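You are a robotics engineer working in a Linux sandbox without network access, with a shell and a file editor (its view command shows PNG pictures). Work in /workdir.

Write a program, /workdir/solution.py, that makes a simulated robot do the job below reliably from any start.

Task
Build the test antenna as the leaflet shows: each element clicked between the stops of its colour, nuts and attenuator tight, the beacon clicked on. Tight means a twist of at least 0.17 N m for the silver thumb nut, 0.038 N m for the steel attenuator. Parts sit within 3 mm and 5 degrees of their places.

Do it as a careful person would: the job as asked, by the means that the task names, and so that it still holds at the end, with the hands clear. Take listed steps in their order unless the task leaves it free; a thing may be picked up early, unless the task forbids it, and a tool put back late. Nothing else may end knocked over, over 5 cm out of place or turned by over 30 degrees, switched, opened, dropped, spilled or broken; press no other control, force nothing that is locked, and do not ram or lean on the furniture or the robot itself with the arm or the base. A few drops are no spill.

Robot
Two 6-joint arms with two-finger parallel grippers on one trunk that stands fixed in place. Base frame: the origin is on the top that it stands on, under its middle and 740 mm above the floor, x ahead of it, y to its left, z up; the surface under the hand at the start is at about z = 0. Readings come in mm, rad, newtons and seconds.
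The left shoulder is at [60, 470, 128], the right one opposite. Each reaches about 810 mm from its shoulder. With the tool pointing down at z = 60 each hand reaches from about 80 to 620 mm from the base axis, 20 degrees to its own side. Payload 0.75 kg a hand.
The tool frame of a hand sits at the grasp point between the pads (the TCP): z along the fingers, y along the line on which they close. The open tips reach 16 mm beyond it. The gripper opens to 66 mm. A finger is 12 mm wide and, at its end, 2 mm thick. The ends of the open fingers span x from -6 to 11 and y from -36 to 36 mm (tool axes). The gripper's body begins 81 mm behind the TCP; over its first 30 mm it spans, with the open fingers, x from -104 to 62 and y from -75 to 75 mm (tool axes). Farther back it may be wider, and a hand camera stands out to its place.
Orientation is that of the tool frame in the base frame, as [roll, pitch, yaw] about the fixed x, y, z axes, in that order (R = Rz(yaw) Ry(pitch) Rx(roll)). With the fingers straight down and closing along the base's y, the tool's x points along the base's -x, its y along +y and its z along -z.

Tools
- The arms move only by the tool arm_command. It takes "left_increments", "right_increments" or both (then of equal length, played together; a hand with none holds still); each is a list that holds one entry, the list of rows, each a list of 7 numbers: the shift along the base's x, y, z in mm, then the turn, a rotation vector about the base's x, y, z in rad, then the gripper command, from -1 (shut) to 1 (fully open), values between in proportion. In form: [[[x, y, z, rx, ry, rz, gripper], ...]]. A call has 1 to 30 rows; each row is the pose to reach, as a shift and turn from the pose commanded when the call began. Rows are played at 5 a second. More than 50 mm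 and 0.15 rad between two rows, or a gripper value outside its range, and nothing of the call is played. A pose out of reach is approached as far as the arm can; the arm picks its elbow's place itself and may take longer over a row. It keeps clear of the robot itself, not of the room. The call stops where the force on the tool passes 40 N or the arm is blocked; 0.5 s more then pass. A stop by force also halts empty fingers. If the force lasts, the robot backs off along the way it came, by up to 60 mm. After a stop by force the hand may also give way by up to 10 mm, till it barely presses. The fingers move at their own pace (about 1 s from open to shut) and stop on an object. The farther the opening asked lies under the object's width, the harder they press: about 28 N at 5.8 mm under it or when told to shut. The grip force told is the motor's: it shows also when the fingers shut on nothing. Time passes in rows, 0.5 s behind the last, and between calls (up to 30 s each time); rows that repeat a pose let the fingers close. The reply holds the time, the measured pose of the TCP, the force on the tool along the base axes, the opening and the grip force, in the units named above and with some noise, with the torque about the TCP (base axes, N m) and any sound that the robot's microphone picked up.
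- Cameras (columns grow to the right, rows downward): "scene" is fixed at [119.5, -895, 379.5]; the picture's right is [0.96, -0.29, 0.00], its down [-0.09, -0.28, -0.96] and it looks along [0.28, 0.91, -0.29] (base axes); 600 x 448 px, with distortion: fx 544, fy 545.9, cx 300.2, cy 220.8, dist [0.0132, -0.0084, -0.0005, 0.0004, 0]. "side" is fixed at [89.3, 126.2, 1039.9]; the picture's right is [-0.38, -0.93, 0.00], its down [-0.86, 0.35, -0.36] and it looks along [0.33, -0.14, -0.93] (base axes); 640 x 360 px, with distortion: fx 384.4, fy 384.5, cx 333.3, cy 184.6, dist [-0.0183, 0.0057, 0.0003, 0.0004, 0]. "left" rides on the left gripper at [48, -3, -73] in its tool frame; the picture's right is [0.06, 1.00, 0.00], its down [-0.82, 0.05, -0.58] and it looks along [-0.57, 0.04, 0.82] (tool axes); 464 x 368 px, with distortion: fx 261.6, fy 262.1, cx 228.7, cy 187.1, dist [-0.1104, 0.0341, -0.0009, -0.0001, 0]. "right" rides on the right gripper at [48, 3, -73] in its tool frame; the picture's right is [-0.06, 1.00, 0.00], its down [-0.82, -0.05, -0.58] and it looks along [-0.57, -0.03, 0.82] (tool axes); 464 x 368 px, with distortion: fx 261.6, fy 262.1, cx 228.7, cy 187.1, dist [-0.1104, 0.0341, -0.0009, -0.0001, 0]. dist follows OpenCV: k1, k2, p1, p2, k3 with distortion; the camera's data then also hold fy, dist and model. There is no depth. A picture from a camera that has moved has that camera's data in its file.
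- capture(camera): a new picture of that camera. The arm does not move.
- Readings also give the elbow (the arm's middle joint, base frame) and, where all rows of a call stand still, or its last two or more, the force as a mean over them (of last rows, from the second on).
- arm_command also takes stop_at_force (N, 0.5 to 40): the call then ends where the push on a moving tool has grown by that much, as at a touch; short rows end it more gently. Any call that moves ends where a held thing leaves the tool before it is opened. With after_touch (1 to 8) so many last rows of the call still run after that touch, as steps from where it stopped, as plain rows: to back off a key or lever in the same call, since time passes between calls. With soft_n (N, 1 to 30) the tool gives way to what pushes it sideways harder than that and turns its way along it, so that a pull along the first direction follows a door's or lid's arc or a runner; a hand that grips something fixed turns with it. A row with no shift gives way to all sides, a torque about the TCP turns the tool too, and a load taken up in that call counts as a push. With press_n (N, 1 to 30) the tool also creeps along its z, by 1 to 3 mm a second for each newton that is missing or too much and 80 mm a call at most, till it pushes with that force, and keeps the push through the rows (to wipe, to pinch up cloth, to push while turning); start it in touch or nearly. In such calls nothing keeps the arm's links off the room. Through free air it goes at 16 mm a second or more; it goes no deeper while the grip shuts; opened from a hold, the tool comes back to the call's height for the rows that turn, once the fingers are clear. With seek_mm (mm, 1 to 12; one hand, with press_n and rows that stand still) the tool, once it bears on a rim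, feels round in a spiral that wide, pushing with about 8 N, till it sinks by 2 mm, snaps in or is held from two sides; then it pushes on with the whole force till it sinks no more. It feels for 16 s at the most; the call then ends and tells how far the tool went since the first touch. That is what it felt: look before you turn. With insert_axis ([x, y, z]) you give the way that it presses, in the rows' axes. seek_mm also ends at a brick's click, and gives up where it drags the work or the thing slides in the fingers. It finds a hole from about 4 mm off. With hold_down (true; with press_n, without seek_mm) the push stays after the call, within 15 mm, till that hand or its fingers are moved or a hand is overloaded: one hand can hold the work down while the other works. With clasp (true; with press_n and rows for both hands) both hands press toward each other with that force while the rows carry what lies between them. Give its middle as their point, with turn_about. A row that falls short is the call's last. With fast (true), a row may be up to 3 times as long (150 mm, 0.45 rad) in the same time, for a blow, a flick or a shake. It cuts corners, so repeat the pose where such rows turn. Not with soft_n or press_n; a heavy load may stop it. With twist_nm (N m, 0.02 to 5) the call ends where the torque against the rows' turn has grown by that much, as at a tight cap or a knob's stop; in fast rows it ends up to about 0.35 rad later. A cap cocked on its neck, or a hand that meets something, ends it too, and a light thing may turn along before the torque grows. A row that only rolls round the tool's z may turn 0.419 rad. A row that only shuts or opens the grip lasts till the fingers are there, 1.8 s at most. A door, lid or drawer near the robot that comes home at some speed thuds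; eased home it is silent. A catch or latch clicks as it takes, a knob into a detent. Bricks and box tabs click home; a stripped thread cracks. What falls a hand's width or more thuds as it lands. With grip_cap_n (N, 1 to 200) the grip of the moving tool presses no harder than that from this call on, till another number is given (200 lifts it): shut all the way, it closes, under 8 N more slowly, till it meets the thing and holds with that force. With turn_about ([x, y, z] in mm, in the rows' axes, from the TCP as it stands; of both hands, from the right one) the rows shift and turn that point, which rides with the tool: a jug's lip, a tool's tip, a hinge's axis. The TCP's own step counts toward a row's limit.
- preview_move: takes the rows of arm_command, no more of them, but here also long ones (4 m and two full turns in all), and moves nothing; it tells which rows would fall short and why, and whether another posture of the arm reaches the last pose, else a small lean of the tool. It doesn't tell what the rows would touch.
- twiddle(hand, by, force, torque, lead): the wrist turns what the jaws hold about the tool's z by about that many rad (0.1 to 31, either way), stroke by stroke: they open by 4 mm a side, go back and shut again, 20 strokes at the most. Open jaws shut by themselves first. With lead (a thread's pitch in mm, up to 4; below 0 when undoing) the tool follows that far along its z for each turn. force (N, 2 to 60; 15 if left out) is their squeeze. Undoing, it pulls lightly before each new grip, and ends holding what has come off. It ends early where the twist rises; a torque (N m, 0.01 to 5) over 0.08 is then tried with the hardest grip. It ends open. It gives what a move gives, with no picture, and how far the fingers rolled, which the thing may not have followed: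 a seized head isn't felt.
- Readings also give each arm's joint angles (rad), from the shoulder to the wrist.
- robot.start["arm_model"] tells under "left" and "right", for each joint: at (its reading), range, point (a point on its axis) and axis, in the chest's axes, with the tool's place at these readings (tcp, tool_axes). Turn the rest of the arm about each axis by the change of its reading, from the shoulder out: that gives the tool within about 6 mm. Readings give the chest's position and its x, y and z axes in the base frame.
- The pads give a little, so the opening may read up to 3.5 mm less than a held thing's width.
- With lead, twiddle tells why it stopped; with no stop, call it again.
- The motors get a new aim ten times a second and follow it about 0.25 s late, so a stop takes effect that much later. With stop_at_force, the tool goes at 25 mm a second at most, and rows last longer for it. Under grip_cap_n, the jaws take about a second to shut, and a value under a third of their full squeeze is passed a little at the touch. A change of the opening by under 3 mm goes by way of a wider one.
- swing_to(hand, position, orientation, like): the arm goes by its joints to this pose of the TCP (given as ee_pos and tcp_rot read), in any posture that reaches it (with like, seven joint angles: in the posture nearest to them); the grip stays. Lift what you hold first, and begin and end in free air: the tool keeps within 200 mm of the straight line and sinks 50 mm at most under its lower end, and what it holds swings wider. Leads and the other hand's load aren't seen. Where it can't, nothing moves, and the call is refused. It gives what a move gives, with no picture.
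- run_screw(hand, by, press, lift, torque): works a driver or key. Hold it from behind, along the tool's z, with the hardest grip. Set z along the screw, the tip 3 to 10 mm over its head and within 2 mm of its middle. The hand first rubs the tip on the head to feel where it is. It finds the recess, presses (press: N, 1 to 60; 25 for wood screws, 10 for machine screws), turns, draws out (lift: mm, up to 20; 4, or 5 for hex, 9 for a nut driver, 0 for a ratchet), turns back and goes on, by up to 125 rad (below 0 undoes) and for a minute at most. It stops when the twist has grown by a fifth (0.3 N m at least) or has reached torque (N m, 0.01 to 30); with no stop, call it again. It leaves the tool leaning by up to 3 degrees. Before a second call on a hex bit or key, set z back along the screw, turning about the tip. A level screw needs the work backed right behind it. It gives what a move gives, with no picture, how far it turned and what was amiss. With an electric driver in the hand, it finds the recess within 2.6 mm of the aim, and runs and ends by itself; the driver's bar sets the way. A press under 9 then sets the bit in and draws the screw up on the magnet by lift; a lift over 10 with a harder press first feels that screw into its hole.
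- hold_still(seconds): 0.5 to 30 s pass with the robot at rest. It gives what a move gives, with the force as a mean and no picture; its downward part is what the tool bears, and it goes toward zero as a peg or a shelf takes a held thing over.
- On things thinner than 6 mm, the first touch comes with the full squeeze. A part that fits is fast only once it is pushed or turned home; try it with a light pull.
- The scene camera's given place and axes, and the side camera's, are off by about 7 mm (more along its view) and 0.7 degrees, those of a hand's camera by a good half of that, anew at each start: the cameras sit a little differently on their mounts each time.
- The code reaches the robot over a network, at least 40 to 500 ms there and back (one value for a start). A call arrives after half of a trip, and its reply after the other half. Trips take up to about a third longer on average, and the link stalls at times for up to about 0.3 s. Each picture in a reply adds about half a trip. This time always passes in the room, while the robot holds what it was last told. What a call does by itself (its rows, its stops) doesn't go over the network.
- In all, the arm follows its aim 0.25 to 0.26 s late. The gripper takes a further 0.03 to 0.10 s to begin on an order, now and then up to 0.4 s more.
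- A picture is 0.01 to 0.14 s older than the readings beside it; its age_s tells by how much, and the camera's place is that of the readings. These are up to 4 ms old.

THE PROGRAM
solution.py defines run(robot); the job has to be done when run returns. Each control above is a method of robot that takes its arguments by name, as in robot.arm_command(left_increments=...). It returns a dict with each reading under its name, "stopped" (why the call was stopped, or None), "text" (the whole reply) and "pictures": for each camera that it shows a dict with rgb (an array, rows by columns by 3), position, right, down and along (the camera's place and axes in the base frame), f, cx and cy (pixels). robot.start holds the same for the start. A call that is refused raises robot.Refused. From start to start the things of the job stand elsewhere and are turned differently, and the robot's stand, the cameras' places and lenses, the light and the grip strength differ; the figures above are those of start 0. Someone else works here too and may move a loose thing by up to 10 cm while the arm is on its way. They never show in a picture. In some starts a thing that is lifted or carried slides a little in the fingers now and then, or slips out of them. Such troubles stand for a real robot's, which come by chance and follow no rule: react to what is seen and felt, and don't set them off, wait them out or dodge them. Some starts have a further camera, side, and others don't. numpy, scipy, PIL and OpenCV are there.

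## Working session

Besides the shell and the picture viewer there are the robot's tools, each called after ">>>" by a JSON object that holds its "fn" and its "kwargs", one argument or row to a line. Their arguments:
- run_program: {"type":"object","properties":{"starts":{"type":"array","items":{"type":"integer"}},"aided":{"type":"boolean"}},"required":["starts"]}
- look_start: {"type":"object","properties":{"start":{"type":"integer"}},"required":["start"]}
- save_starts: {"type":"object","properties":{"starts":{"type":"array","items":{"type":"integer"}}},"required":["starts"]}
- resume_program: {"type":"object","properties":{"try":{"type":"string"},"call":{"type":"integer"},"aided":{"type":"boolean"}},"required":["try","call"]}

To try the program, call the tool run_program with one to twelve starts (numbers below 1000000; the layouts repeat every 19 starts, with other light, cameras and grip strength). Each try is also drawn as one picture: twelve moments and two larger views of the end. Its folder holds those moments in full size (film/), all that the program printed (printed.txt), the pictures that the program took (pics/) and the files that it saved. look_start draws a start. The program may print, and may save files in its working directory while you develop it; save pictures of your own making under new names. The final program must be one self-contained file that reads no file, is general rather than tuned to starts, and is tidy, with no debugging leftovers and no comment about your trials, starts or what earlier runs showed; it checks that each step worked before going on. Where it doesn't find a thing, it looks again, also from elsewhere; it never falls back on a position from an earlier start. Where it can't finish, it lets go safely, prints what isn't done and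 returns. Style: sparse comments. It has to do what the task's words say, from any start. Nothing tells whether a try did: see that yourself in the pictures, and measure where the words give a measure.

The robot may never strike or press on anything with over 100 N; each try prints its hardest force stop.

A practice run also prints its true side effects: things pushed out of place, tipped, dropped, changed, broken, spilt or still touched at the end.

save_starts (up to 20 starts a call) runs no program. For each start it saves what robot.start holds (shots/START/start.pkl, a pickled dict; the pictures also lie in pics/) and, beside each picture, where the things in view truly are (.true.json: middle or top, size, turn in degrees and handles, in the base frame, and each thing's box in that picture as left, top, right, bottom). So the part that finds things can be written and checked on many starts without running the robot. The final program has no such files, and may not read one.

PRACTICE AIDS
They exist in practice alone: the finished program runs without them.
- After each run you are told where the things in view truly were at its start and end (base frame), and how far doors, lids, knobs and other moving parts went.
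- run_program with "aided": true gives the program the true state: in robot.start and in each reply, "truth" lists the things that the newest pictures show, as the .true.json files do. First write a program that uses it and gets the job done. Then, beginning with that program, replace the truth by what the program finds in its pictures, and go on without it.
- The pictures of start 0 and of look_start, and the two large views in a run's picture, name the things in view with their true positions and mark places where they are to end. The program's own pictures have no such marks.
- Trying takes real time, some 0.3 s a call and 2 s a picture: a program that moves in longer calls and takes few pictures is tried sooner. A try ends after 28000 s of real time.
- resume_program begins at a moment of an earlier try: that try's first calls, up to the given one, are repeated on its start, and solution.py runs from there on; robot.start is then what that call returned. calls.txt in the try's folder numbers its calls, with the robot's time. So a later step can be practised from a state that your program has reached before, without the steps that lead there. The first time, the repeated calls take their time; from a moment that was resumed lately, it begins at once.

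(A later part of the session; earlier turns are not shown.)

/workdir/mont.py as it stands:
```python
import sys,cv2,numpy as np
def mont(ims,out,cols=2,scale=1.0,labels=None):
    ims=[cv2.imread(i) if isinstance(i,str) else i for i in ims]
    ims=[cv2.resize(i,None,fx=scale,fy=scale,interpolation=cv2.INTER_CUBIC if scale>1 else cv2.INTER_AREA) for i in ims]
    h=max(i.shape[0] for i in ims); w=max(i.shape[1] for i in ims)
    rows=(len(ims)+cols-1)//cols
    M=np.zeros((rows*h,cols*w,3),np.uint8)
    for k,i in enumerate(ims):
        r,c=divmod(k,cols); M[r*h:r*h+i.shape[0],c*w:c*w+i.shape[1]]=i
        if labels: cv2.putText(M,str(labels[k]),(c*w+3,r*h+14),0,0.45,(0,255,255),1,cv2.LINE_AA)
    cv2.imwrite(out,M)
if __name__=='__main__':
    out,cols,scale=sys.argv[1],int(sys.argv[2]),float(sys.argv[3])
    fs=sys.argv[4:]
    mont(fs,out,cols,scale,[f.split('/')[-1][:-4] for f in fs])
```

```bash
cd /workdir && cat src/45_find.py src/50_scene.py; cat dev.py t8.py
```

```text
# ---------------------------------------------------------------- finding parts

HERE = np.eye(4)
REGION = np.array([[20.0, -388.0], [735.0, 395.0]])
ROUND = ("post", "bush", "nut", "attenuator", "beacon")
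TELLTALE = {"white": ("gold", "copper"), "post": ("black",), "bush": ("cream",), "nut": ("metal",),
            "attenuator": ("red", "gold"), "beacon": ("teal",)}


def heights():
    plan = np.zeros((900, 800), "f4")
    for solid in sorted(BENCH.solids, key=lambda v: v[:, 2].max()):
        if solid[:, 2].max() < 30 and np.ptp(solid[:, 0]) > 6:
            corners = cv2.convexHull((solid[:, :2] + [0, 450]).round().astype(np.int32))
            cv2.fillConvexPoly(plan, corners, solid[:, 2].max())
    return plan


HEIGHTS = heights()


def floor(P):
    return sample(HEIGHTS, np.asarray(P)[..., :2] + np.float32([0, 450]))


def rested(shape, T):
    P = at(T, shape.probes)
    return shifted(T, np.max(floor(P) - P[:, 2]) * EZ)


def grid(region, pitch, height):
    P = np.stack(np.meshgrid(*[np.arange(a, b + 1, pitch) for a, b in np.transpose(region)]), -1)
    return np.dstack([P, floor(P) + height])


def edges(rgb):
    gx, gy = [cv2.Sobel(rgb, -1, i, 1 - i, scale=0.25) for i in (1, 0)]
    xx, yy, xy = (gx * gx).sum(2), (gy * gy).sum(2), (gx * gy).sum(2)
    return np.sqrt((xx + yy) / (rgb.mean(2) + 0.15)), np.arctan2(2 * xy, xx - yy) / 2


def trace(view, material):
    """Where the picture has edges of a material that are not the bench's own."""
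    if not view.traces:
        contrast, plain = edges(view.rgb)[0], view.free.copy()
        _, _, uv, normal, length = view.outline(BENCH, HERE)
        along = normal[:, ::-1] * [1, -1] * length[:, None] / 2
        cv2.polylines(plain, np.stack([uv - along, uv + along], 1).round().astype(np.int32), False, 0, 4)
        view.traces[None] = (plain * contrast ** 2 / (contrast ** 2 + 0.1 ** 2))[::2, ::2]
    if material not in view.traces:
        like = likeness(tones(view.rgb[::2, ::2]), MATERIALS.index(material))
        blur = min(3 * view.focal[0] / (view.T[2, 3] - 20), 10)
        view.traces[material] = cv2.GaussianBlur(cv2.dilate(like, None) * view.traces[None], (0, 0), blur)
    return view.traces[material]


def attitudes(kind):
    if kind in ROUND:
        tilts = (20, 40, 60, 75, 90) + ((105, 120, 150, 180) if kind not in ("post", "bush") else ())
        return np.array([np.eye(3)] + [rz(yaw) @ ry(t) for t in tilts for yaw in range(0, 360, 15)])
    tilts = [(0, 0), (22, 0), (38, 0), (0, 90), (0, 65), (0, 110), (0, 25), (18, 90), (-18, 90), (140, 0), (180, 0)]
    return np.array([rz(yaw) @ rx(a) @ ry(b) for a, b in tilts for yaw in range(0, 360 if a % 180 + b else 180, 12)])


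def guesses(views, kind, place, count):
    """The resting poses near a place whose outlines best follow the edges, roughly scored."""
    shape, R = SHAPES[kind], attitudes(kind).astype("f4")
    rng = np.random.default_rng(0)
    corners = (shape.hull[np.unique((shape.hull / 4).round(), axis=0, return_index=True)[1]] - shape.middle).astype("f4")
    corners = corners @ R.transpose(0, 2, 1)
    spots = grid(place[:2] + [[-12], [12]], 3, 0).reshape(-1, 3).astype("f4")
    middles = np.repeat(spots[None], len(R), 0)
    middles[..., 2] = (floor(corners[:, None] + spots[:, None]) - corners[:, None, :, 2]).max(2)
    chosen = rng.permutation(len(shape.points))[:500]
    skin = rng.permutation(len(shape.skin))[:40]
    materials, which = np.unique(np.r_[shape.material[shape.owner[chosen]], shape.skin_material[skin]], return_inverse=True)
    flat = np.stack(np.meshgrid(*[np.arange(-64, 64)] * 2), -1)
    total, weight = 0, 0
    for view in views:
        sight = unit(view.T[:3, 3] - place)
        axes = onto(EZ, sight)[:, :2].astype("f4")
        uv = view.pixel(place + flat @ axes.T)
        blur = 0.45 * norm(uv[64, 65] - uv[64, 64])
        rgb, free = sample(cv2.GaussianBlur(view.rgb, (0, 0), blur), uv), sample(view.free, uv) > 0
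        contrast, facing = edges(rgb)
        like = np.array([likeness(tones(rgb), m) for m in materials])
        bins = [contrast / (contrast + 0.1) * np.cos(facing - k * np.pi / 8) ** 6 for k in range(8)]
        maps = [[cv2.blur(cv2.dilate(np.float32(b * cv2.dilate(m, None)), None), (3, 3)) for b in bins] for m in like]
        maps, like = np.where(free, maps, 0.25).astype("f4").ravel(), np.where(free, like, 0.5).astype("f4").ravel()

        def index(P):
            return (P @ axes).round().astype(np.int32) @ np.int32([1, 128])

        f1, f2 = [sight @ R @ n[chosen].T > 0 for n in (shape.n1, shape.n2)]
        along = shape.along[chosen] @ R.transpose(0, 2, 1) @ axes
        w = ((f1 != f2) + 0.3 * (f1 & f2 & shape.sharp[chosen])) * norm(along, axis=2)
        layer = 8 * which[:len(chosen)] + (np.arctan2(along[..., 0], -along[..., 1]) * 8 / np.pi).round().astype(int) % 8
        rim = index((shape.points[chosen] - shape.middle) @ R.transpose(0, 2, 1)) + 128 * 128 * layer
        keep = np.argsort(-w * rng.uniform(0.5, 1, len(chosen)), 1)[:, :80]
        rim, w = np.take_along_axis(rim, keep, 1), np.take_along_axis(w, keep, 1).astype("f4")
        inside = index((shape.skin[skin] - shape.middle) @ R.transpose(0, 2, 1)) + 128 * 128 * which[len(chosen):]
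        origin = index(middles - place)[..., None] + 64 * 129
        score = np.einsum("rsk,rk->rs", maps[origin + rim[:, None]], w / w.sum(1, keepdims=True))
        total, weight = total + score * np.sqrt(like[origin + inside[:, None]].mean(2)), weight + 1
    best = total.argmax(1)
    order = np.argsort(-total.max(1) * np.where(R[:, 2, 2] > 0.99, 1.1, 1))[:count]
    return [(total[r, best[r]] / weight, pose(middles[r, best[r]] - R[r] @ shape.middle, attitudes(kind)[r])) for r in order]


def complexion(views, shape, T):
    """How well the surface has its colours, and how yellow it is where it isn't overexposed."""
    like, yellow = [np.zeros(1)], [np.zeros(1)]
    for view in views:
        eye = at(inv(T), view.T[:3, 3])
        ok = ((unit(eye - shape.skin) * shape.skin_normal).sum(1) > 0.35) & view.sees(at(T, shape.skin))
        ok[ok] = ~shape.hides(eye, shape.skin[ok])
        uv = view.pixel(at(T, shape.skin[ok]))
        tone = tones(sample(view.rgb, uv))
        like.append(likeness(tone, shape.skin_material[ok]))
        yellow.append((tone @ [0, 0.5, -1])[sample(view.raw, uv).max(1, initial=0) < 210])
    return np.concatenate(like).mean(), np.median(np.concatenate(yellow))


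def nearest_views(views, shape, T, most=4):
    P = at(T, shape.middle) + box(9, 9, (8,)) if shape.radius < 100 else at(T, shape.skin[::20]) + 10 * EZ
    worth = [view.sees(P).mean() ** 2 / norm(view.T[:3, 3] - P.mean(0)) for view in views]
    return [views[i] for i in np.argsort(worth)[::-1][:most] if worth[i] > max(0.5 * max(worth), 1e-4)]


def refine(views, kind, T):
    """Fits a rough pose, standing upright if that explains the pictures as well. Gives the score and the pose."""
    shape = SHAPES[kind]
    centred = adjoint(pose(shape.middle))
    degrees = np.array([5, 3, 2] if kind == "boom" else [10, 10, 0.01 if kind in ROUND else 10])
    reaches = (12, 7, 4, 3) if kind == "boom" else (6, 3, 3)
    T, _, score = fit(views, shape, T, centred @ spread(4, degrees) @ centred.T, reaches)
    score -= 0.02 * np.clip(abs((rested(shape, T) - T)[2, 3]) - 2, 0, 6)
    if angle(T[:3, 2], EZ) < 14 and kind != "boom":
        upright = turned(T, onto(T[:3, 2], EZ), at(T, shape.middle))
        level = min(np.unique(floor(at(upright, shape.probes)).round()), key=lambda z: abs(z - upright[2, 3]))
        upright[2, 3] = level if abs(level - upright[2, 3]) < 3 else upright[2, 3]
        upright, _, other = fit(views, shape, upright, spread(np.array([2, 2, 0.2]), degrees * [0.02, 0.02, 1]), (3, 3))
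        if other + 0.04 > score:
            T, score = upright, other + 0.04
    like, yellow = complexion(views, shape, T)
    if kind in ("bush", "nut"):
        score *= 1 - np.clip((0.045 - yellow if kind == "bush" else yellow - 0.025) * 20, 0, 0.4)
    return score * np.sqrt(like), T


class Search:
    """Looks for parts in a region, first where all pictures agree on edges of the right colour."""

    def __init__(self, views, region):
        self.views, self.maps = views, {}
        self.points = grid(region, 4, 16)
        self.points[..., 2] = cv2.GaussianBlur(self.points[..., 2], (0, 0), 3)
        P = self.points.reshape(-1, 3)
        self.weights = [(view.sees(P) * (300 / norm(view.T[:3, 3] - P, axis=1)) ** 3 * unit(view.T[:3, 3] - P)[:, 2])
                        .reshape(self.points.shape[:2]) for view in views]

    def map(self, material):
        if material not in self.maps:
            total = sum(w * np.sqrt(sample(trace(view, material), view.pixel(self.points) / 2))
                        for view, w in zip(self.views, self.weights))
            self.maps[material] = np.float32(total / (sum(self.weights) + 0.1))
        return self.maps[material]

    def booms(self):
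        found, cells = [], np.stack(np.meshgrid(*map(np.arange, self.points.shape[1::-1])), -1)
        for yaw in range(0, 360, 3):
            votes = sum(np.minimum(sample(self.map(colour), cells + x / 4 * rz(yaw)[:2, 0]), 0.55)
                        for colour, (x, _) in list(ELEMENTS.items())[3:])
            found.append((votes.max(), yaw, *self.points.reshape(-1, 3)[votes.argmax()]))
        _, yaw, *place = max(found)
        for slide, z, slope in itertools.product((-6, 0, 6), (6, 15), (-2, 0, 2)):
            T = pose((*place[:2], z), rz(yaw) @ ry(slope)) @ pose(slide * EX)
            views = nearest_views(self.views, SHAPES["boom"], T, 5)
            if views:
                yield refine(views, "boom", T)

    def candidates(self, kind, taken):
        """Scores and poses for a kind of part, best first, apart from the solids that are taken."""
        if kind == "boom":
            return sorted(self.booms(), key=lambda c: -c[0])[:1]
        shape, rough = SHAPES[kind], []
        votes = sum(self.map(material) for material in TELLTALE.get(kind, (kind,)))
        votes = cv2.GaussianBlur(votes, (0, 0), 1.5)
        votes -= 0.6 * np.maximum(*[cv2.morphologyEx(votes, cv2.MORPH_OPEN, np.ones(n)) for n in ((1, 21), (21, 1))])
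        for other, T in taken:
            votes *= other.distance(at(inv(T), self.points)) > 6
        peaks = (votes >= cv2.dilate(votes, np.ones((7, 7)))) & (votes > 0.12)
        for place in self.points[peaks][np.argsort(-votes[peaks])][:20 if kind in ROUND[:3] else 5]:
            views = nearest_views(self.views, shape, pose(place - shape.middle))
            if views:
                rough.append((guesses(views[:3], kind, place, 6), views))
        rough.sort(key=lambda r: -r[0][0][0])
        found = [max((refine(views, kind, T) for _, T in poses), key=lambda c: c[0])
                 for poses, views in rough[:6] if poses[0][0] > 0.55 * rough[0][0][0][0]]
        return sorted(((score, T) for score, T in found if all(apart(shape, T, *solid) > -3 for solid in taken)),
                      key=lambda c: -c[0])


# ---------------------------------------------------------------- the scene: room to move, places to look from


def hand(T, opening):
    return [(JAW, T @ pose((0, s * opening / 2, 0), np.diag([1, s, 1]))) for s in (-1, 1)] + [(PALM, T)]


def room(pieces, solids):
    return min(apart(*piece, *solid) - 3 * (piece[0] is PALM) for piece in pieces for solid in solids)


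def pointing(x, y, z, yaw, pitch):
    return pose((x, y, z), rz(yaw) @ ry(-pitch) @ DOWN)


class Part:
    def __init__(self, kind):
        self.kind, self.shape = kind, SHAPES[kind]
        self.T, self.mounted = None, False


class Scene:
    def __init__(self, robot):
        self.arms = [Arm(robot, "left"), Arm(robot, "right")]
        self.parts = [Part(kind) for kind in list(SHAPES) + ["post", "bush", "nut"]]
        self.rng = np.random.default_rng(0)

    def solids(self, arm, *without):
        found = [(BENCH, HERE), (FURNITURE, HERE), (MAST, arm.foot)]
        for each in self.arms:
            found += [(STAND, each.foot @ pose(each.shoulder * [1, 1, 0]))]
            found += hand(each.tool(), each.gap) if each is not arm and each.parked else []
        return found + [(p.shape, p.T) for p in self.parts if p.T is not None and p not in (arm.held, *without)] + [
            (TABLE, HERE)]

    # ---- travel

    def detours(self, arm, goal):
        def raised(T, z, x=np.inf):
            return pose((min(T[0, 3], x), T[1, 3], max(T[2, 3], z)), T[:3, :3])

        start = arm.tool()
        yield []
        for z in (90, 125, 160, 195, 240):
            yield [raised(start, z), raised(goal, z)]
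        for z in (125, 170, 220):
            yield [raised(start, z), raised(start, z, 440), raised(goal, z, 440), raised(goal, z)]
        for _ in range(40):
            a, b = [T @ pose(-self.rng.uniform(0, 60) * EZ) for T in (start, goal)]
            p = at(arm.foot, self.rng.uniform([230, 0, 130], [420, 250, 250]) * [1, arm.side, 1])
            yield [a, raised(a, p[2]), pose(p, a[:3, :3]), pose(p, b[:3, :3]), raised(b, p[2]), b]

    def fly(self, arm, goal, opening=None):
        """Takes the hand to a pose through free air."""
        for other in self.arms:
            if other is not arm and not other.parked:
                self.park(other)
        solids, width = self.solids(arm), arm.gap if arm.held else max(arm.gap, opening or 0)

        def room_at(T):
            return room(hand(T, width) + ([(arm.held.shape, T @ arm.hold)] if arm.held else []), solids)

        ends = [(T[:3, 3], room_at(T) - 1) for T in (arm.tool(), goal)]
        least, best = min(3, *(free for _, free in ends)), (15, None)
        for detour in self.detours(arm, goal):
            stops = [arm.q] + [np.clip(arm.joints(T), arm.lowest, HIGHEST) for T in detour + [goal]]
            legs = [(a, b) for a, b in zip(stops, stops[1:]) if abs(a - b).max() > 0.002]
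            short = 0
            for T in (arm.tool(q) for leg in legs for q in arm.between(*leg, 18)):
                free = room_at(T)
                wanted = min(18, *(end + 0.15 * norm(T[:3, 3] - p) for p, end in ends))
                short = max(short, wanted - free if free > least else np.inf)
                if short > best[0] - 1:
                    break
            else:
                best = (short, legs)
            if best[0] < 2:
                break
        if best[1] is None:
            raise Trouble("no free way for the hand")
        arm.parked, path = False, []
        for a, b in best[1]:
            rows = arm.between(a, b, 30 if arm.held else 42)
            path += rows[:-1] + [b + (a - b) * 0.2 / len(rows), b]
        arm.play(path, opening)

    def rest_pose(self, arm):
        return arm.foot @ pointing(360, 390 * arm.side, 225, -20 * arm.side, 0)

    def park(self, arm):
        self.fly(arm, self.rest_pose(arm), None if arm.held else OPEN)
        arm.parked = True

    # ---- looking

    def look(self, arm):
        view = arm.look()
        view.arm, view.screens = arm, self.solids(arm, *self.parts)[:-1]
        return view

    def calibrate(self):
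        views = []
        for arm in self.arms:
            arm.play(arm.between(arm.q, arm.q - 0.3 * np.eye(6)[0]), touching=True)
        for arm, other in (self.arms, self.arms[::-1]):
            other.play(other.between(other.q, other.joints(self.rest_pose(other))))
            other.parked, arm.parked, own = True, False, []
            for x, y, z, yaw, pitch in ((330, 300, 230, 0, -20), (310, 110, 230, 0, -10), (330, 60, 170, 60, 0),
                                        (380, 130, 170, -60, 10), (170, 90, 230, 0, -20)):
                arm.play(arm.between(arm.q, arm.joints(pointing(x, arm.side * y, z, arm.side * yaw, pitch))))
                own.append(self.look(arm))
            for view in own:
                view.screens = []
            arm.locate(own)
            arm.lens = own[0]
            views += own
        for view in views:
            view.screens = self.solids(view.arm, *self.parts)[:-1]
        return views

    def outlooks(self, arm, points, distance):
        """Poses at random from which the camera has one of the points clear of the fingers."""
        solids = self.solids(arm)
        for lean in np.linspace(18, 60, 900):
            yaw, pitch, roll, ahead, aside, far = self.rng.uniform(-1, 1, 6) * [180, lean, lean, 6, lean / 3, 0.15]
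            R, ray = rz(yaw) @ ry(pitch) @ rx(roll) @ DOWN, (ry(ahead - 18) @ rx(aside))[:, 2]
            T = pose(self.rng.choice(points) - R @ (arm.mount[:3, 3] + distance * (1 + far) * ray), R)
            if T[2, 3] > 85 and arm.reaches(T) and room(hand(T, OPEN), solids) > 18:
                view = copy.copy(arm.lens)
                view.tool, view.T, view.q = T, T @ arm.mount, arm.joints(T)
                view.screens = self.solids(arm, *(p for p in self.parts if not p.mounted))[:-1]
                yield view

    def scan(self, points, distance, known=(), times=2, most=16):
        """Takes pictures until each point has been seen from about that distance and from so many sides."""
        def sight(view):
            rays = view.T[:3, 3] - points
            worth = np.clip(5 - 3 * norm(rays, axis=1) / distance, 0, 1) * np.clip(5 * unit(rays)[:, 2] - 2.4, 0, 1)
            return view, unit(rays), worth * view.sees(points)

        def take(_, rays, worth):
            nonlocal lack
            lack = np.maximum(lack - worth, 0)
            for _, others, value in options:
                value *= 1 - worth * np.clip(1.5 - norm(others - rays, axis=1) / 0.25, 0, 1)

        def merit(option):
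            view, _, worth = option
            effort = abs(view.q - view.arm.q).max() + 3 * view.arm.parked
            return np.minimum(worth, lack) @ (1 + lack) * (1 - 0.04 * effort)

        options = [sight(view) for arm in self.arms
                   for view in itertools.islice(self.outlooks(arm, points, distance), 50 + len(points) // 5)]
        lack, chosen, views = np.full(len(points), float(times)), [], []
        for view in known:
            take(*sight(view))
        while options and len(chosen) < most:
            option = options.pop(int(np.argmax([merit(o) for o in options])))
            if np.minimum(option[2], lack).sum() < min(6, 0.3 * len(points)):
                break
            take(*option)
            chosen.append(option[0])
        while chosen:
            view = min(chosen, key=lambda v: (v.arm.parked, abs(v.q - v.arm.q).max()))
            chosen.remove(view)
            self.fly(view.arm, view.tool, OPEN)
            views.append(self.look(view.arm))
        return views

    def spots(self, region, pitch=30):
        P = grid(region, pitch, 8).reshape(-1, 3)
        fixed = self.solids(self.arms[0], *self.parts)
        return P[np.all([shape.distance(at(inv(T), P)) > 3 for shape, T in fixed], axis=0)]


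import os; os.environ['OMP_NUM_THREADS']=os.environ['OPENBLAS_NUM_THREADS']='1'
import pickle,sys,time,json,glob
for f in sorted(glob.glob('/workdir/src/[1-8]*.py')): exec(compile(open(f).read(),f,'exec'))
from mont import mont
np.set_printoptions(precision=2, suppress=True, linewidth=200)
Y0=[-60,40,-110,-60,-60,-10,-60,-60,40,40,-60,-60,-10,40,40,-60,-110,-110,-110]
U=np.array([1,1,1,DEG,DEG,DEG])
def pics(r): return [dict(l,key=(r,i),y0=Y0[int(r.split('start')[1])%19]) for i,l in enumerate([l for l in pickle.load(open(f'runs/{r}/log.pkl','rb')) if l['kind']=='pic'])]
def draw(v,items,sc=2,mask=False):
    im=v.raw[...,::-1].copy()
    if mask: im[v.free==0]=im[v.free==0]//2+np.array([90,0,0],'u1')
    im=cv2.resize(im,None,fx=sc,fy=sc,interpolation=cv2.INTER_CUBIC)
    for sh,T in items:
        i,rim,uv,n,ln=v.outline(sh,T)
        for u,r in zip(uv,rim): cv2.circle(im,tuple((((u+.5)*sc-.5)*8).round().astype(int)),6,(255,0,255) if r else (255,255,0),-1,cv2.LINE_AA,3)
    return im
class Fake:
    def __init__(s,start): s.start=start
    def capture(s,camera): return {'pictures':{camera:s.pic}}
def load_log(run):
    d=glob.glob(f'/workdir/runs/{run}')[0]; L=pickle.load(open(d+'/log.pkl','rb'))
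    fs=sorted(glob.glob(d+'/pics/*.png'),key=lambda f:int(f.split('/')[-1].split('_')[0])); n=sum(l[0]=='capture' for l in L); fs=fs[len(fs)-n:]
    for l in L:
        if l[0]=='capture': l[2]['pictures'][l[1]['camera']]['file']=fs.pop(0)
    return L
def views_of(run,arms):
    V=[]; F=Fake(None)
    for n,k,r in load_log(run):
        for A in arms:
            if A.name+'_ee_pos' in r: A.read(r)
            if n=='capture' and k['camera']==A.name:
                F.pic=r['pictures'][A.name]; F.pic['rgb']=cv2.imread(F.pic['file'])[...,::-1].copy(); A.robot=F; v=A.look(); v.arm=A; v.truth=r.get('truth'); v.others=[(B.tool(),B.gap) for B in arms if B is not A]; V.append(v)
    return V
def unpack(f):
    arms=[]
    for d in pickle.load(open(f,'rb')):
        A=Arm.__new__(Arm); A.__dict__.update(d); A.adopt(A.cal); arms.append(A)
    return arms
def tri(*obs):
    M=np.zeros((3,3)); b=np.zeros(3)
    for v,uv in obs: d=v.rays([uv])[0]; P=np.eye(3)-np.outer(d,d); M+=P; b+=P@v.T[:3,3]
    return np.linalg.solve(M,b)

KIND={'aluminium boom':'boom','black post':'post','cream bush':'bush','silver thumb nut':'nut','steel attenuator':'attenuator'}
def kind_of(n): return KIND.get(n,'beacon' if 'beacon' in n else n.split()[0])
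def mkarms(D):
    arms=[]
    for d in D:
        A=Arm.__new__(Arm); A.__dict__.update(d); A.adopt(A.cal); A.held=None; arms.append(A)
    return arms
def mkviews(S,D):
    V=[]
    for d in D:
        v=View.__new__(View); v.__dict__.update(d); v.arm=A=[a for a in S.arms if a.name==d['arm']][0]
        v.traces={}; v.free=np.zeros(v.raw.shape[:2],'u1'); v.balance(A.white); A.pose_view(v); v.screens=S.solids(A,*S.parts)[:-1]; V.append(v)
    return V
def survey(n):
    d=pickle.load(open(sorted(glob.glob(f'/workdir/runs/*_start{n}/state_survey.pkl'))[-1],'rb'))
    S=Scene.__new__(Scene); S.arms=mkarms(d['arms']); S.parts=[]; S.rng=np.random.default_rng(0)
    for A in S.arms: A.parked=False
    tr=[]
    for t in d['truth']:
        t['kind']=kind_of(t['name'])
        if t['kind'] in SHAPES and not any(u['kind']==t['kind'] and norm(u['centre']-t['centre'])<8 for u in tr): tr.append(t)
    return S,mkviews(S,d['far']),tr,[(dict(t,kind=kind_of(t['name'])),mkviews(S,v)) for t,v in d['close']]
def crop(v,p,mm=40,out=120,items=()):
    uv=v.pixel(p); r=mm*v.focal[0]/at(inv(v.T),p)[2]; k=out/2/r
    im=cv2.warpAffine(np.clip(v.rgb[...,::-1]*180,0,255).astype('u1'),np.array([[k,0,out/2-k*uv[0]],[0,k,out/2-k*uv[1]]]),(out,out),flags=cv2.INTER_CUBIC)
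    for sh,T in items:
        i,rim,u,n,ln=v.outline(sh,T)
        for a in u[rim]: cv2.circle(im,tuple((((a-uv)*k+out/2)*8).round().astype(int)),3,(255,0,255),-1,cv2.LINE_AA,3)
    return im
def sheet(ims,cols,f='v/a.png'):
    ims=list(ims); ims+=[ims[0]*0]*(-len(ims)%cols); cv2.imwrite(f,np.vstack([np.hstack(ims[i:i+cols]) for i in range(0,len(ims),cols)]))
def label(im,t): cv2.putText(im,t,(2,11),0,.38,(0,255,255),1,cv2.LINE_AA); return im
SURV=[n for n in range(190,209) if n!=207]
from dev import *
from multiprocessing import Pool
ORDER=['boom','red','orange','yellow','green','blue','purple','beacon','white','brown','attenuator','post','black','nut','bush']
def one(n):
    S,V,tr,cl=survey(n); t0=time.time(); X=Search(V,REGION); taken=S.solids(S.arms[0])[1:-1]; out=[]; ims=[]
    def show(k,sc,T):
        W=nearest_views(V,sh,T)
        ims.extend([label(crop(v,at(T,sh.middle),36,120,[(sh,T)]),'%d %s %d'%(n,k,100*sc)) for v in W[:3]]+[np.zeros((120,120,3),'u1')]*(3-len(W)))
    for k in ORDER:
        c=X.candidates(k,taken); need=2 if k in ROUND[:3] else 1; sh=SHAPES[k]; got=[]
        for sc,T in c:
            if all(apart(sh,T,sh,U)>-3 for _,U in got): got.append((sc,T))
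        s=k[:3]+' '
        for sc,T in got[:need]:
            taken.append((sh,T)); p=at(T,sh.middle); u=[t for t in tr if t['kind']==k]; s+='%d'%(100*sc); tilt=angle(T[:3,2],EZ)
            if u:
                t=min(u,key=lambda t:norm(t['centre']-p)); e=norm((t['centre']-p)[:2]); dy=(np.arctan2(T[1,0],T[0,0])/DEG-t['yaw']+90)%180-90
                if e>3 or abs(tilt-t['tilt'])>7 or (k not in ROUND and t['tilt']<10 and abs(dy)>5): s+='[!e%.0f T%.0f/%d y%.0f]'%(e,tilt,t['tilt'],dy); show(k,sc,T)
            else: s+='(%.0f,%.0f T%.0f)'%(*p[:2],tilt)
            s+=' '
        if len(got)<need: s+='[!MISSING]'
        if len(got)>need and got[need][0]>.5: s+='<%d'%(100*got[need][0]); show('<'+k,*got[need])
        out.append(s.strip())
    return '%d %.0fs '%(n,time.time()-t0)+'|'.join(o for o in out if '!' in o or '<' in o or int(o[4:6])<62),ims
if __name__=='__main__':
    I=[]
    for s,ims in Pool(2).imap(one,[int(a) for a in sys.argv[1:]] or SURV): print(s,flush=True); I+=ims
    sheet(I[:150],15)
```

```bash
cd /workdir && cat ex/prim.py | head -120; cat mock.py; cat bx.sh; cat ex/base.py; cat ex/common.py; cat ex/e10.py
```

```text
def up(A,z=170):
    T=A.tool()
    if T[2,3]<z-5: A.line(shifted(T,[0,0,z-T[2,3]]))
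def fly(A,T,**kw):
    assert A.reaches(T),(A.name,T[:3,3],A.joints(T))
    return A.play(A.between(A.q,A.joints(T)),**kw)
def TP(x,y,z,yaw=0,pitch=0): return pose((x,y,z),rz(yaw)@ry(-pitch)@DOWN)
def park(A): up(A); fly(A,TP(250,A.side*380,230,-A.side*20))
def setup(R):
    arms=[Arm(R,'left'),Arm(R,'right')]
    park(arms[1])
    for A in arms:
        V=[]
        for x,y,z,yaw,pitch in ((310,110,230,0,-10),(330,60,170,60,0),(380,130,170,-60,10),(170,90,230,0,-20),(330,300,230,0,-20)):
            T=TP(x,A.side*y,z,A.side*yaw,pitch); fly(A,T); V.append(A.look()); print('  arrive',(A.tool()-T)[:3,3],(A.q-A.joints(T))/DEG)
        A.locate(V); print(A.name,A.cal[:6]/DEG,A.cal[12:]/U); park(A)
    return arms
def truth(R,name,near,y0):
    c=[t for t in R.truth if name in t['name']]
    if not c: return None
    t=min(c,key=lambda t:norm(np.array(t['centre'][:2])-[0,y0]-near[:2])); return np.array(t['centre'])-[0,y0,0],t['yaw'],t['tilt']
def snap(R,tag,v,items): cv2.imwrite(f'd{R.n:04d}_{tag}.jpg',draw(v,items))
def pick(A,kind,T,ztip,yaw,width,pitch=0):
    R=A.robot; sh=SHAPES[kind]; rnd=kind not in ELEMENTS and kind!='boom'
    def G(T):
        Rg=(np.eye(3) if rnd else T[:3,:3])@rz(yaw)@ry(-pitch)@DOWN
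        return pose(at(T,[0,0,ztip])-Rg@TIP,Rg)
    up(A); g=G(T); fly(A,shifted(g,[0,0,140-g[2,3]]),opening=OPEN)
    A.line(shifted(g,[0,0,40])); v=A.look()
    T,info,sc=fit([v],sh,T,spread(np.array([3,3,.5]),np.array([.5,.5,.01 if rnd else 5])),(10,5,3)); snap(R,kind+'_pre',v,[(sh,T)])
    print(kind,'seen',T[:3,3],rotvec(T)/DEG,'score %.2f'%sc)
    g=G(T); A.line(shifted(g,[0,0,14]),opening=width+20); print('  over',(A.tool()-g)[:3,3]); A.line(shifted(g,[0,0,2]),pace=6); print('  near',(A.tool()-g)[:3,3]); n=R.n
    m=A.settle(g,mm=(.6,.6,1.2)); print('  settled',R.n-n,'%.2f'%m,(A.tool()-g)[:3,3])
    before=A.tool(); r=A.grip(0); print('  gap',A.gap,r[A.name+'_grasp_force'],extra(r),(A.tool()-before)[:3,3])
    H=inv(A.tool())@T; A.held=(kind,H); inhand(A,'shut')
    A.line(shifted(A.tool(),[0,0,25]),pace=8); up(A,160); print('  gap',A.gap)
def inhand(A,tag):
    kind,H=A.held; sh=SHAPES[kind]; v=A.look(); Ad=np.kron(np.eye(2),H[:3,:3].T)
    T,info,sc=fit([v],sh,v.tool@H,Ad@spread(np.array([2,2,.7]),np.array([2,2,.01 if kind not in ELEMENTS and kind!='boom' else 2]))@Ad.T,(6,3,3)); H2=inv(v.tool)@T
    print('  in hand',tag,H2[:3,3],'axis',H2[:2,2]/DEG,'moved',(H2-H)[:3,3],'score %.2f'%sc); A.held=(kind,H2); snap(A.robot,kind+'_'+tag,v,[(sh,T),(BENCH,np.eye(4))]); v.screens=[(sh,T)]; return v
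def state(A,tag,goal):
    r=A.reply; P=A.tool()@A.held[1]
    print('  ',A.robot.n,tag,'t%.0f'%r['time_s'],(P-goal)[:3,3],'lean',P[:2,2]/DEG,'F',A.force,'M',r[A.name+'_moment'],'gap',A.gap,extra(r))
STUD=Shape([(drum(2.9,-30,-13.3,12),'steel'),(lathe((2.9,-13.3),(2.9,-2),(1.4,0),n=12),'metal')],1.0)
def upright(A,p,yaw):
    H=A.held[1]; R0=rz(yaw)@DOWN; R0=onto(R0@H[:3,2],EZ)@R0
    return pose(p-R0@H[:3,3],R0)
def thread(A,s,yaw,seat,y0,off=(0,0)):
    R=A.robot; tip=np.array([BASE_X,s*STUD_Y,STUD_TOP]); T=upright(A,tip,yaw)
    fly(A,shifted(T,-20*T[:3,0]+[0,0,40])); A.line(shifted(T,-20*T[:3,0]+[0,0,18])); v=inhand(A,'hover')
    S,info,sc=fit([v],STUD,pose(tip),spread(np.array([.7,.7,.4]),.01),(5,3)); print('  stud',S[:3,3]-tip,'%.2f'%sc)
    tip=S[:3,3]; T=upright(A,tip+[*off,0],yaw); goal=pose(tip); foot=A.held[1][:3,3]
    A.line(shifted(T,[0,0,5]),pace=6); state(A,'over',goal); n=R.n
    m=A.settle(shifted(T,[0,0,2]),foot); state(A,'settled %d'%(R.n-n),goal)
    return T,goal
def letgo(A,w,dz=30):
    A.grip(w+12); print('   open',A.gap,extra(A.reply)); A.line(shifted(A.tool(),[0,0,dz]),pace=10); print('   ',extra(A.reply)); A.held=None
def save(R,tag,obj): pickle.dump(obj,open(f'state_{tag}.pkl','wb')); print('SAVED',tag,R.n)
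def pack(arms): return [dict(cal=A.cal,info=A.info,white=A.white,trim=A.trim,doubt=A.doubt,command=A.command,opening=A.opening,held=A.held,given_mount=A.given_mount,shoulder=A.shoulder,name=A.name,side=A.side,q=A.q,gap=A.gap) for A in arms]
def unpack(R,f):
    arms=[]
    for d in pickle.load(open(f,'rb')):
        A=Arm.__new__(Arm); A.__dict__.update(d); A.robot=R; A.adopt(A.cal); arms.append(A)
        if 'trim' not in d: A.trim=np.zeros(12); A.doubt=np.diag(np.tile(JITTER,3)**2/2); A.restart(3); A.command=A.aim(A.q,A.slack)
    return arms
def run(robot):
    R=Rec(robot,globals().get('N0',0))
    try: main(R)
    except Exception: print(traceback.format_exc())
    R.dump()
def roll(A,by,pace=.4,sink=0,opening=None,**kw):
    A.opening=A.opening if opening is None else opening
    while abs(by)>1e-6:
        b=np.clip(by,-min(3,30*pace),min(3,30*pace)); dz=sink*b/by; sink-=dz; by-=b
        z=A.command[:3,2]; n=int(np.ceil(abs(b)/pace-1e-6))
        r=A.read(A.robot.arm_command(**{A.name+'_increments':[[[*(z*dz*k/n).tolist(),*(z*b*k/n).tolist(),2*A.opening/OPEN-1] for k in range(1,n+1)]]},**kw))
        if r['stopped']: break
    return r
def st(A,tag,p):
    r=A.reply; T=A.tool(); print('  ',A.robot.n,tag,'t%.0f'%r['time_s'],at(T,[0,0,15.9])-p,'q5 %.3f'%A.q[5],'F',A.force,'Mz %.3f'%(np.array(r[A.name+'_moment'])@A.chain(A.q)[2][:3,2]),'gap',A.gap,r[A.name+'_grasp_force'],[str(v)[-60:] if k!='stopped' else v[:90] for k,v in extra(r).items() if not k.startswith('stopped in')])
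def up(A,z=150):
    T=A.tool()
    while z>T[2,3]+5 and not A.reaches(shifted(T,[0,0,z-T[2,3]])): z-=5
    if T[2,3]<z-5: A.line(shifted(T,[0,0,z-T[2,3]]))
def state(A,tag,goal):
    r=A.reply; P=A.tool()@A.held[1]
    print('  ',A.robot.n,tag,(P-goal)[:3,3],P[:2,2]/DEG,'F',A.force,'gap',A.gap,[str(v)[:60] for k,v in extra(r).items() if not k.startswith('stopped in')])
BOOM=pose((BASE_X,0,79.5),rz(-90))
def element(A,kind,p,yaw,pitch,off,y0):
    R=A.robot; yaw=(yaw+180)%180-180; w=21.8 if kind=='white' else 13.6
    pick(A,kind,pose(p,rz(yaw)),19.5,90,w,pitch)
    goal=BOOM@pose((ELEMENTS[kind][0],0,BOOM_SIDE-LEG)); T=goal@inv(A.held[1])
    fly(A,shifted(T,[0,0,36])); A.line(shifted(T,[0,0,22])); v=inhand(A,'hover')
    B,info,sc=fit([v],SHAPES['boom'],BOOM,spread(np.array([1,1,.4]),.05),(5,3)); print('  boom',(B-BOOM)[:3,3],'%.2f'%sc); snap(R,kind+'_boom',v,[(SHAPES['boom'],B)])
    goal=B@pose((ELEMENTS[kind][0],0,BOOM_SIDE-LEG)); T=goal@inv(A.held[1])
    for z in (13,8,4,1,-1,-3,-5,-7,-9):
        r=A.line(shifted(T,[0,off*(z>-3),z]),pace=3,touching=z<10); state(A,z,goal)
        if r['stopped'] or 'lick' in r['text']: break
    inhand(A,'on'); letgo(A,w,25); A.look(); print('  truth',truth(R,kind+' ' +('d' if kind!='black' else 'r'),goal[:3,3],y0))
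from dev import *
def faces(sh):
    if not hasattr(sh,'_f'):
        sh._f=[]
        for k,V in enumerate(sh.solids):
            a=sh.first[k]; b=sh.first[k+1] if k+1<len(sh.first) else len(sh.planes)
            for pl in sh.planes[a:b]:
                P=V[abs(V@pl[:3]+pl[3])<.02]
                if len(P)<3: continue
                c=P.mean(0); u=unit(P[0]-c); w=np.cross(pl[:3],u); sh._f.append((P[np.argsort(np.arctan2((P-c)@w,(P-c)@u))],pl[:3].astype(float),sh.material[k]))
    return sh._f
class Mock:
    class Refused(Exception): pass
    def __init__(s,layout,parts=None,seed=0):
        s.rng=np.random.default_rng(seed); s.start=pickle.load(open(f'/workdir/shots/{layout}/start.pkl','rb')); s.y0=Y0[layout%19]
        s.A={n:Arm(s,n) for n in ('left','right')}; s.t=0; s.n=0; s.pics=0; s.bumps=[]
        for A in s.A.values(): A.adopt(np.r_[s.rng.normal(0,1,6)*DEG*[.3,.3,.3,1.5,1.5,1.5],np.zeros(6),0,-s.y0,0,0,0,0]); A.cap=200
        s.parts=parts if parts is not None else []
        p=s.start['pictures']['left']; v=View(p,np.eye(4),185); s.lens=p
        uv=np.stack(np.meshgrid(np.arange(464),np.arange(368)),-1).reshape(-1,2); d=v.rays(uv); s.map=(d[:,:2]/d[:,2:]*520+[560,450]).reshape(368,464,2).astype('f4')
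    def render(s,C,items):
        im=np.full((900,1120,3),170,'u1'); iz=np.zeros((900,1120),'f4'); Ci=inv(C)
        for sh,T in items:
            M=Ci@T; m=at(M,sh.middle)
            if sh.radius<100 and (m[2]<-sh.radius or max(abs(m[:2]))-2*sh.radius>1.1*m[2]): continue
            for P,n,mat in faces(sh):
                X=at(M,P); nc=M[:3,:3]@n; d=nc@X[0]
                if d>=-1e-3 or X[:,2].max()<10: continue
                if X[:,2].min()<10:
                    Y=[]
                    for a,b in zip(X,np.roll(X,-1,0)):
                        if a[2]>=10: Y.append(a)
                        if (a[2]>=10)!=(b[2]>=10): Y.append(a+(b-a)*(10-a[2])/(b[2]-a[2]))
                    X=np.array(Y)
                uv=X[:,:2]/X[:,2:]*520+[560,450]; lo=np.maximum(np.floor(uv.min(0)),0).astype(int); hi=np.minimum(np.ceil(uv.max(0))+1,[1120,900]).astype(int)
                if (hi<=lo).any(): continue
                x=np.arange(lo[0],hi[0],dtype='f4')[None]; y=np.arange(lo[1],hi[1],dtype='f4')[:,None]
                if (hi-lo).prod()>40000: k=np.zeros((hi-lo)[::-1],'u1'); cv2.fillConvexPoly(k,((uv-lo)*4).round().astype('i4'),1,8,2); k=k>0
                else:
                    k=True; c=uv.mean(0)
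                    for a,b in zip(uv,np.roll(uv,-1,0)):
                        e=b-a; sg=np.sign(e[0]*(c[1]-a[1])-e[1]*(c[0]-a[0])); k=k&(sg*(e[0]*(y-a[1])-e[1]*(x-a[0]))>=0)
                z=np.float32(nc[0]/d/520)*(x-560)+(np.float32(nc[1]/d/520)*(y-450)+np.float32(nc[2]/d)); Z=iz[lo[1]:hi[1],lo[0]:hi[0]]; k=k&(z>Z); Z[k]=z[k]
                l,h,a,b=PALETTE[mat,:4]; nw=T[:3,:3]@n; f=.45+.25*nw[2]+.1*nw[0]+.08*nw[1]; f=.2 if MATERIALS[mat]=='hole' else f; c=np.exp([a,0,b]); c=c/c.max()*np.exp(l+(h-l)*f)-.06
                im[lo[1]:hi[1],lo[0]:hi[0]][k]=np.clip(c*185,0,255)
        out=cv2.remap(cv2.GaussianBlur(im,(0,0),1.3),s.map,None,cv2.INTER_LINEAR)
        return np.clip(out+s.rng.normal(0,1.5,out.shape),0,255).astype('u1')
    def capture(s,camera):
        A=s.A[camera]; s.n+=1; s.pics+=1; s.t+=.3
        items=[(TABLE,HERE),(BENCH,HERE),(FURNITURE,HERE),(MAST,A.foot)]+[(FINGERS[k],A.tool()@pose((0,k*A.gap/2,0))) for k in (1,-1)]+[(p.shape,p.T) for p in s.parts]
        return {'pictures':{camera:dict(s.lens,rgb=s.render(A.tool()@A.mount,items))}}
    def reply(s,**k):
        r=dict(stopped=None,text='',time_s=s.t); r.update(k)
        for n,A in s.A.items():
            T=A.chain(A.q)[2]; r.update({n+'_ee_pos':T[:3,3].round(1).tolist(),n+'_tcp_rot':Rotation.from_matrix(T[:3,:3]).as_euler('xyz').round(3).tolist(),n+'_finger_gap':A.gap,n+'_contact_force':[0,0,getattr(A,'fz',0)],n+'_moment':[0,0,0],n+'_grasp_force':28*(A.held is not None)})
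        return r
    def hold_still(s,seconds): s.n+=1; s.t+=seconds; return s.reply()
    def arm_command(s,left_increments=None,right_increments=None,**o):
        A=s.A['left' if left_increments else 'right']; rows=np.array((left_increments or right_increments)[0]); s.n+=1; s.t+=.75; C0=prev=A.command; k=3 if o.get('fast') else 1; out={}
        assert 1<=len(rows)<=30 and abs(rows[:,6]).max()<=1 and np.isfinite(rows).all()
        A.cap=o.get('grip_cap_n',A.cap)
        for r in rows:
            C=pose(C0[:3,3]+r[:3],rot(r[3:6])@C0[:3,:3]); assert norm((C-prev)[:3,3])<=50*k and norm(rotvec(C@inv(prev)))<=.15*k; A.command=prev=C
            qc=A.angles(C); m,b=A.lag(qc); q0=A.q; A.q=np.clip(A.q,qc-m-b,qc-m+b); s.t+=.2
            s.physics(A,q0,(r[6]+1)*33,o,out)
            if out.get('stopped'): A.restart(); break
        return s.reply(**out)
    def physics(s,A,q0,want,o,out): A.gap=want; s.bump(A)
    def bump(s,A,*but):
        B=[b for b in s.A.values() if b is not A][0]
        sol={'bench':[(BENCH,HERE),(TABLE,HERE)],'furniture':[(FURNITURE,HERE),(MAST,A.foot)],'other':hand(B.tool(),B.gap)}
        for i,p in enumerate(s.parts):
            if p is not A.held and p not in but: sol[p.kind+str(i)]=[(p.shape,p.T)]
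        for k,v in sol.items():
            d=min(apart(*a,*b) for a in hand(A.tool(),A.gap) for b in v)
            if d<(-.7 if k!='other' else 20) and (s.n,k) not in s.bumps: s.bumps.append((s.n,k)); print('   BUMP',s.n,A.name,k,'%.1f'%d)
#!/bin/bash
cd /workdir; cat src/[1-8]*.py ex/common.py ex/base.py ex/$1.py > solution.py; python3 -c "import solution"
def save(R,tag,obj): pickle.dump(obj,open(f'state_{tag}.pkl','wb'))
def pack(arms): return [{k:v for k,v in A.__dict__.items() if k not in ('robot','lens','reply','held')} for A in arms]
def packv(V): return [dict({k:x for k,x in v.__dict__.items() if k not in ('rgb','free','screens','arm')},arm=v.arm.name) for v in V]
def run(robot):
    R=Rec(robot,globals().get('N0',0))
    try: main(R)
    except Exception: print(traceback.format_exc())
    R.dump()
# ---- development harness
import pickle, time, traceback, os
np.set_printoptions(precision=2, suppress=True, linewidth=200)
U=np.array([1,1,1,DEG,DEG,DEG])
class Rec:
    def __init__(s, robot, n0=0):
        s.robot=robot; s.start=robot.start; s.Refused=robot.Refused; s.log=[('start',{},s.thin(robot.start))]; s.n=n0; s.truth=robot.start.get('truth')
    def thin(s,r):
        r=dict(r); r['pictures']={k:{a:b for a,b in p.items() if a!='rgb'} for k,p in (r.get('pictures') or {}).items()}; return r
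    def __getstate__(s): return {}
    def __setstate__(s,d): pass
    def __getattr__(s,name):
        if name.startswith('__') or name=='robot': raise AttributeError(name)
        def call(**kw):
            r=getattr(s.robot,name)(**kw); s.log.append((name,kw,s.thin(r))); s.n+=1
            if r.get('truth'): s.truth=r['truth']
            return r
        return call
    def dump(s): pickle.dump(s.log,open('log.pkl','wb'))
def draw(v,items,sc=2,mask=False):
    im=v.raw[...,::-1].copy()
    if mask: im[v.free==0]=im[v.free==0]//2+np.array([90,0,0],'u1')
    im=cv2.resize(im,None,fx=sc,fy=sc,interpolation=cv2.INTER_CUBIC)
    for sh,T in items:
        i,rim,uv,n,ln=v.outline(sh,T)
        for u,r in zip(uv,rim): cv2.circle(im,tuple((((u+.5)*sc-.5)*8).round().astype(int)),6,(255,0,255) if r else (255,255,0),-1,cv2.LINE_AA,3)
    return im
def extra(r):
    return {k:v for k,v in r.items() if k not in('text','pictures','truth','time_s','chest position','chest axes') and not k.startswith(('left_','right_')) and 'joints allow' not in k and v}
Y0=[-60,40,-110,-10]
def main(R):
    t=time.process_time(); S=Scene(R); V=S.calibrate(); print('cal',R.n,time.process_time()-t)
    V2=S.scan(S.spots(REGION),280,V); print('scan',len(V2),R.n,time.process_time()-t)
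    y0=min(Y0,key=lambda y:abs(y+S.arms[0].foot[1,3]))
    truth={(t['name'],tuple(t['centre'])):t for l in R.log for t in (l[2].get('truth') or [])}
    truth=[dict(t,centre=np.array(t['centre'])-[0,y0,0]) for t in truth.values()]
    close=[]
    def dump(): save(R,'survey',dict(arms=pack(S.arms),far=packv(V+V2),truth=truth,close=close))
    dump()
    pickd=[t for t in truth if t['tilt']>10 or any(k in t['name'] for k in ('dipole','reflector'))]+[t for t in truth if 'nut' in t['name']][:1]+[t for t in truth if 'bush' in t['name']][:1]
    for t in sorted(pickd,key=lambda t:-t['centre'][1]):
        close.append((t,packv(S.scan(t['centre']+box(18,18,(0,14)),170,most=3)))); print(t['name'],len(close[-1][1]))
    dump()
```

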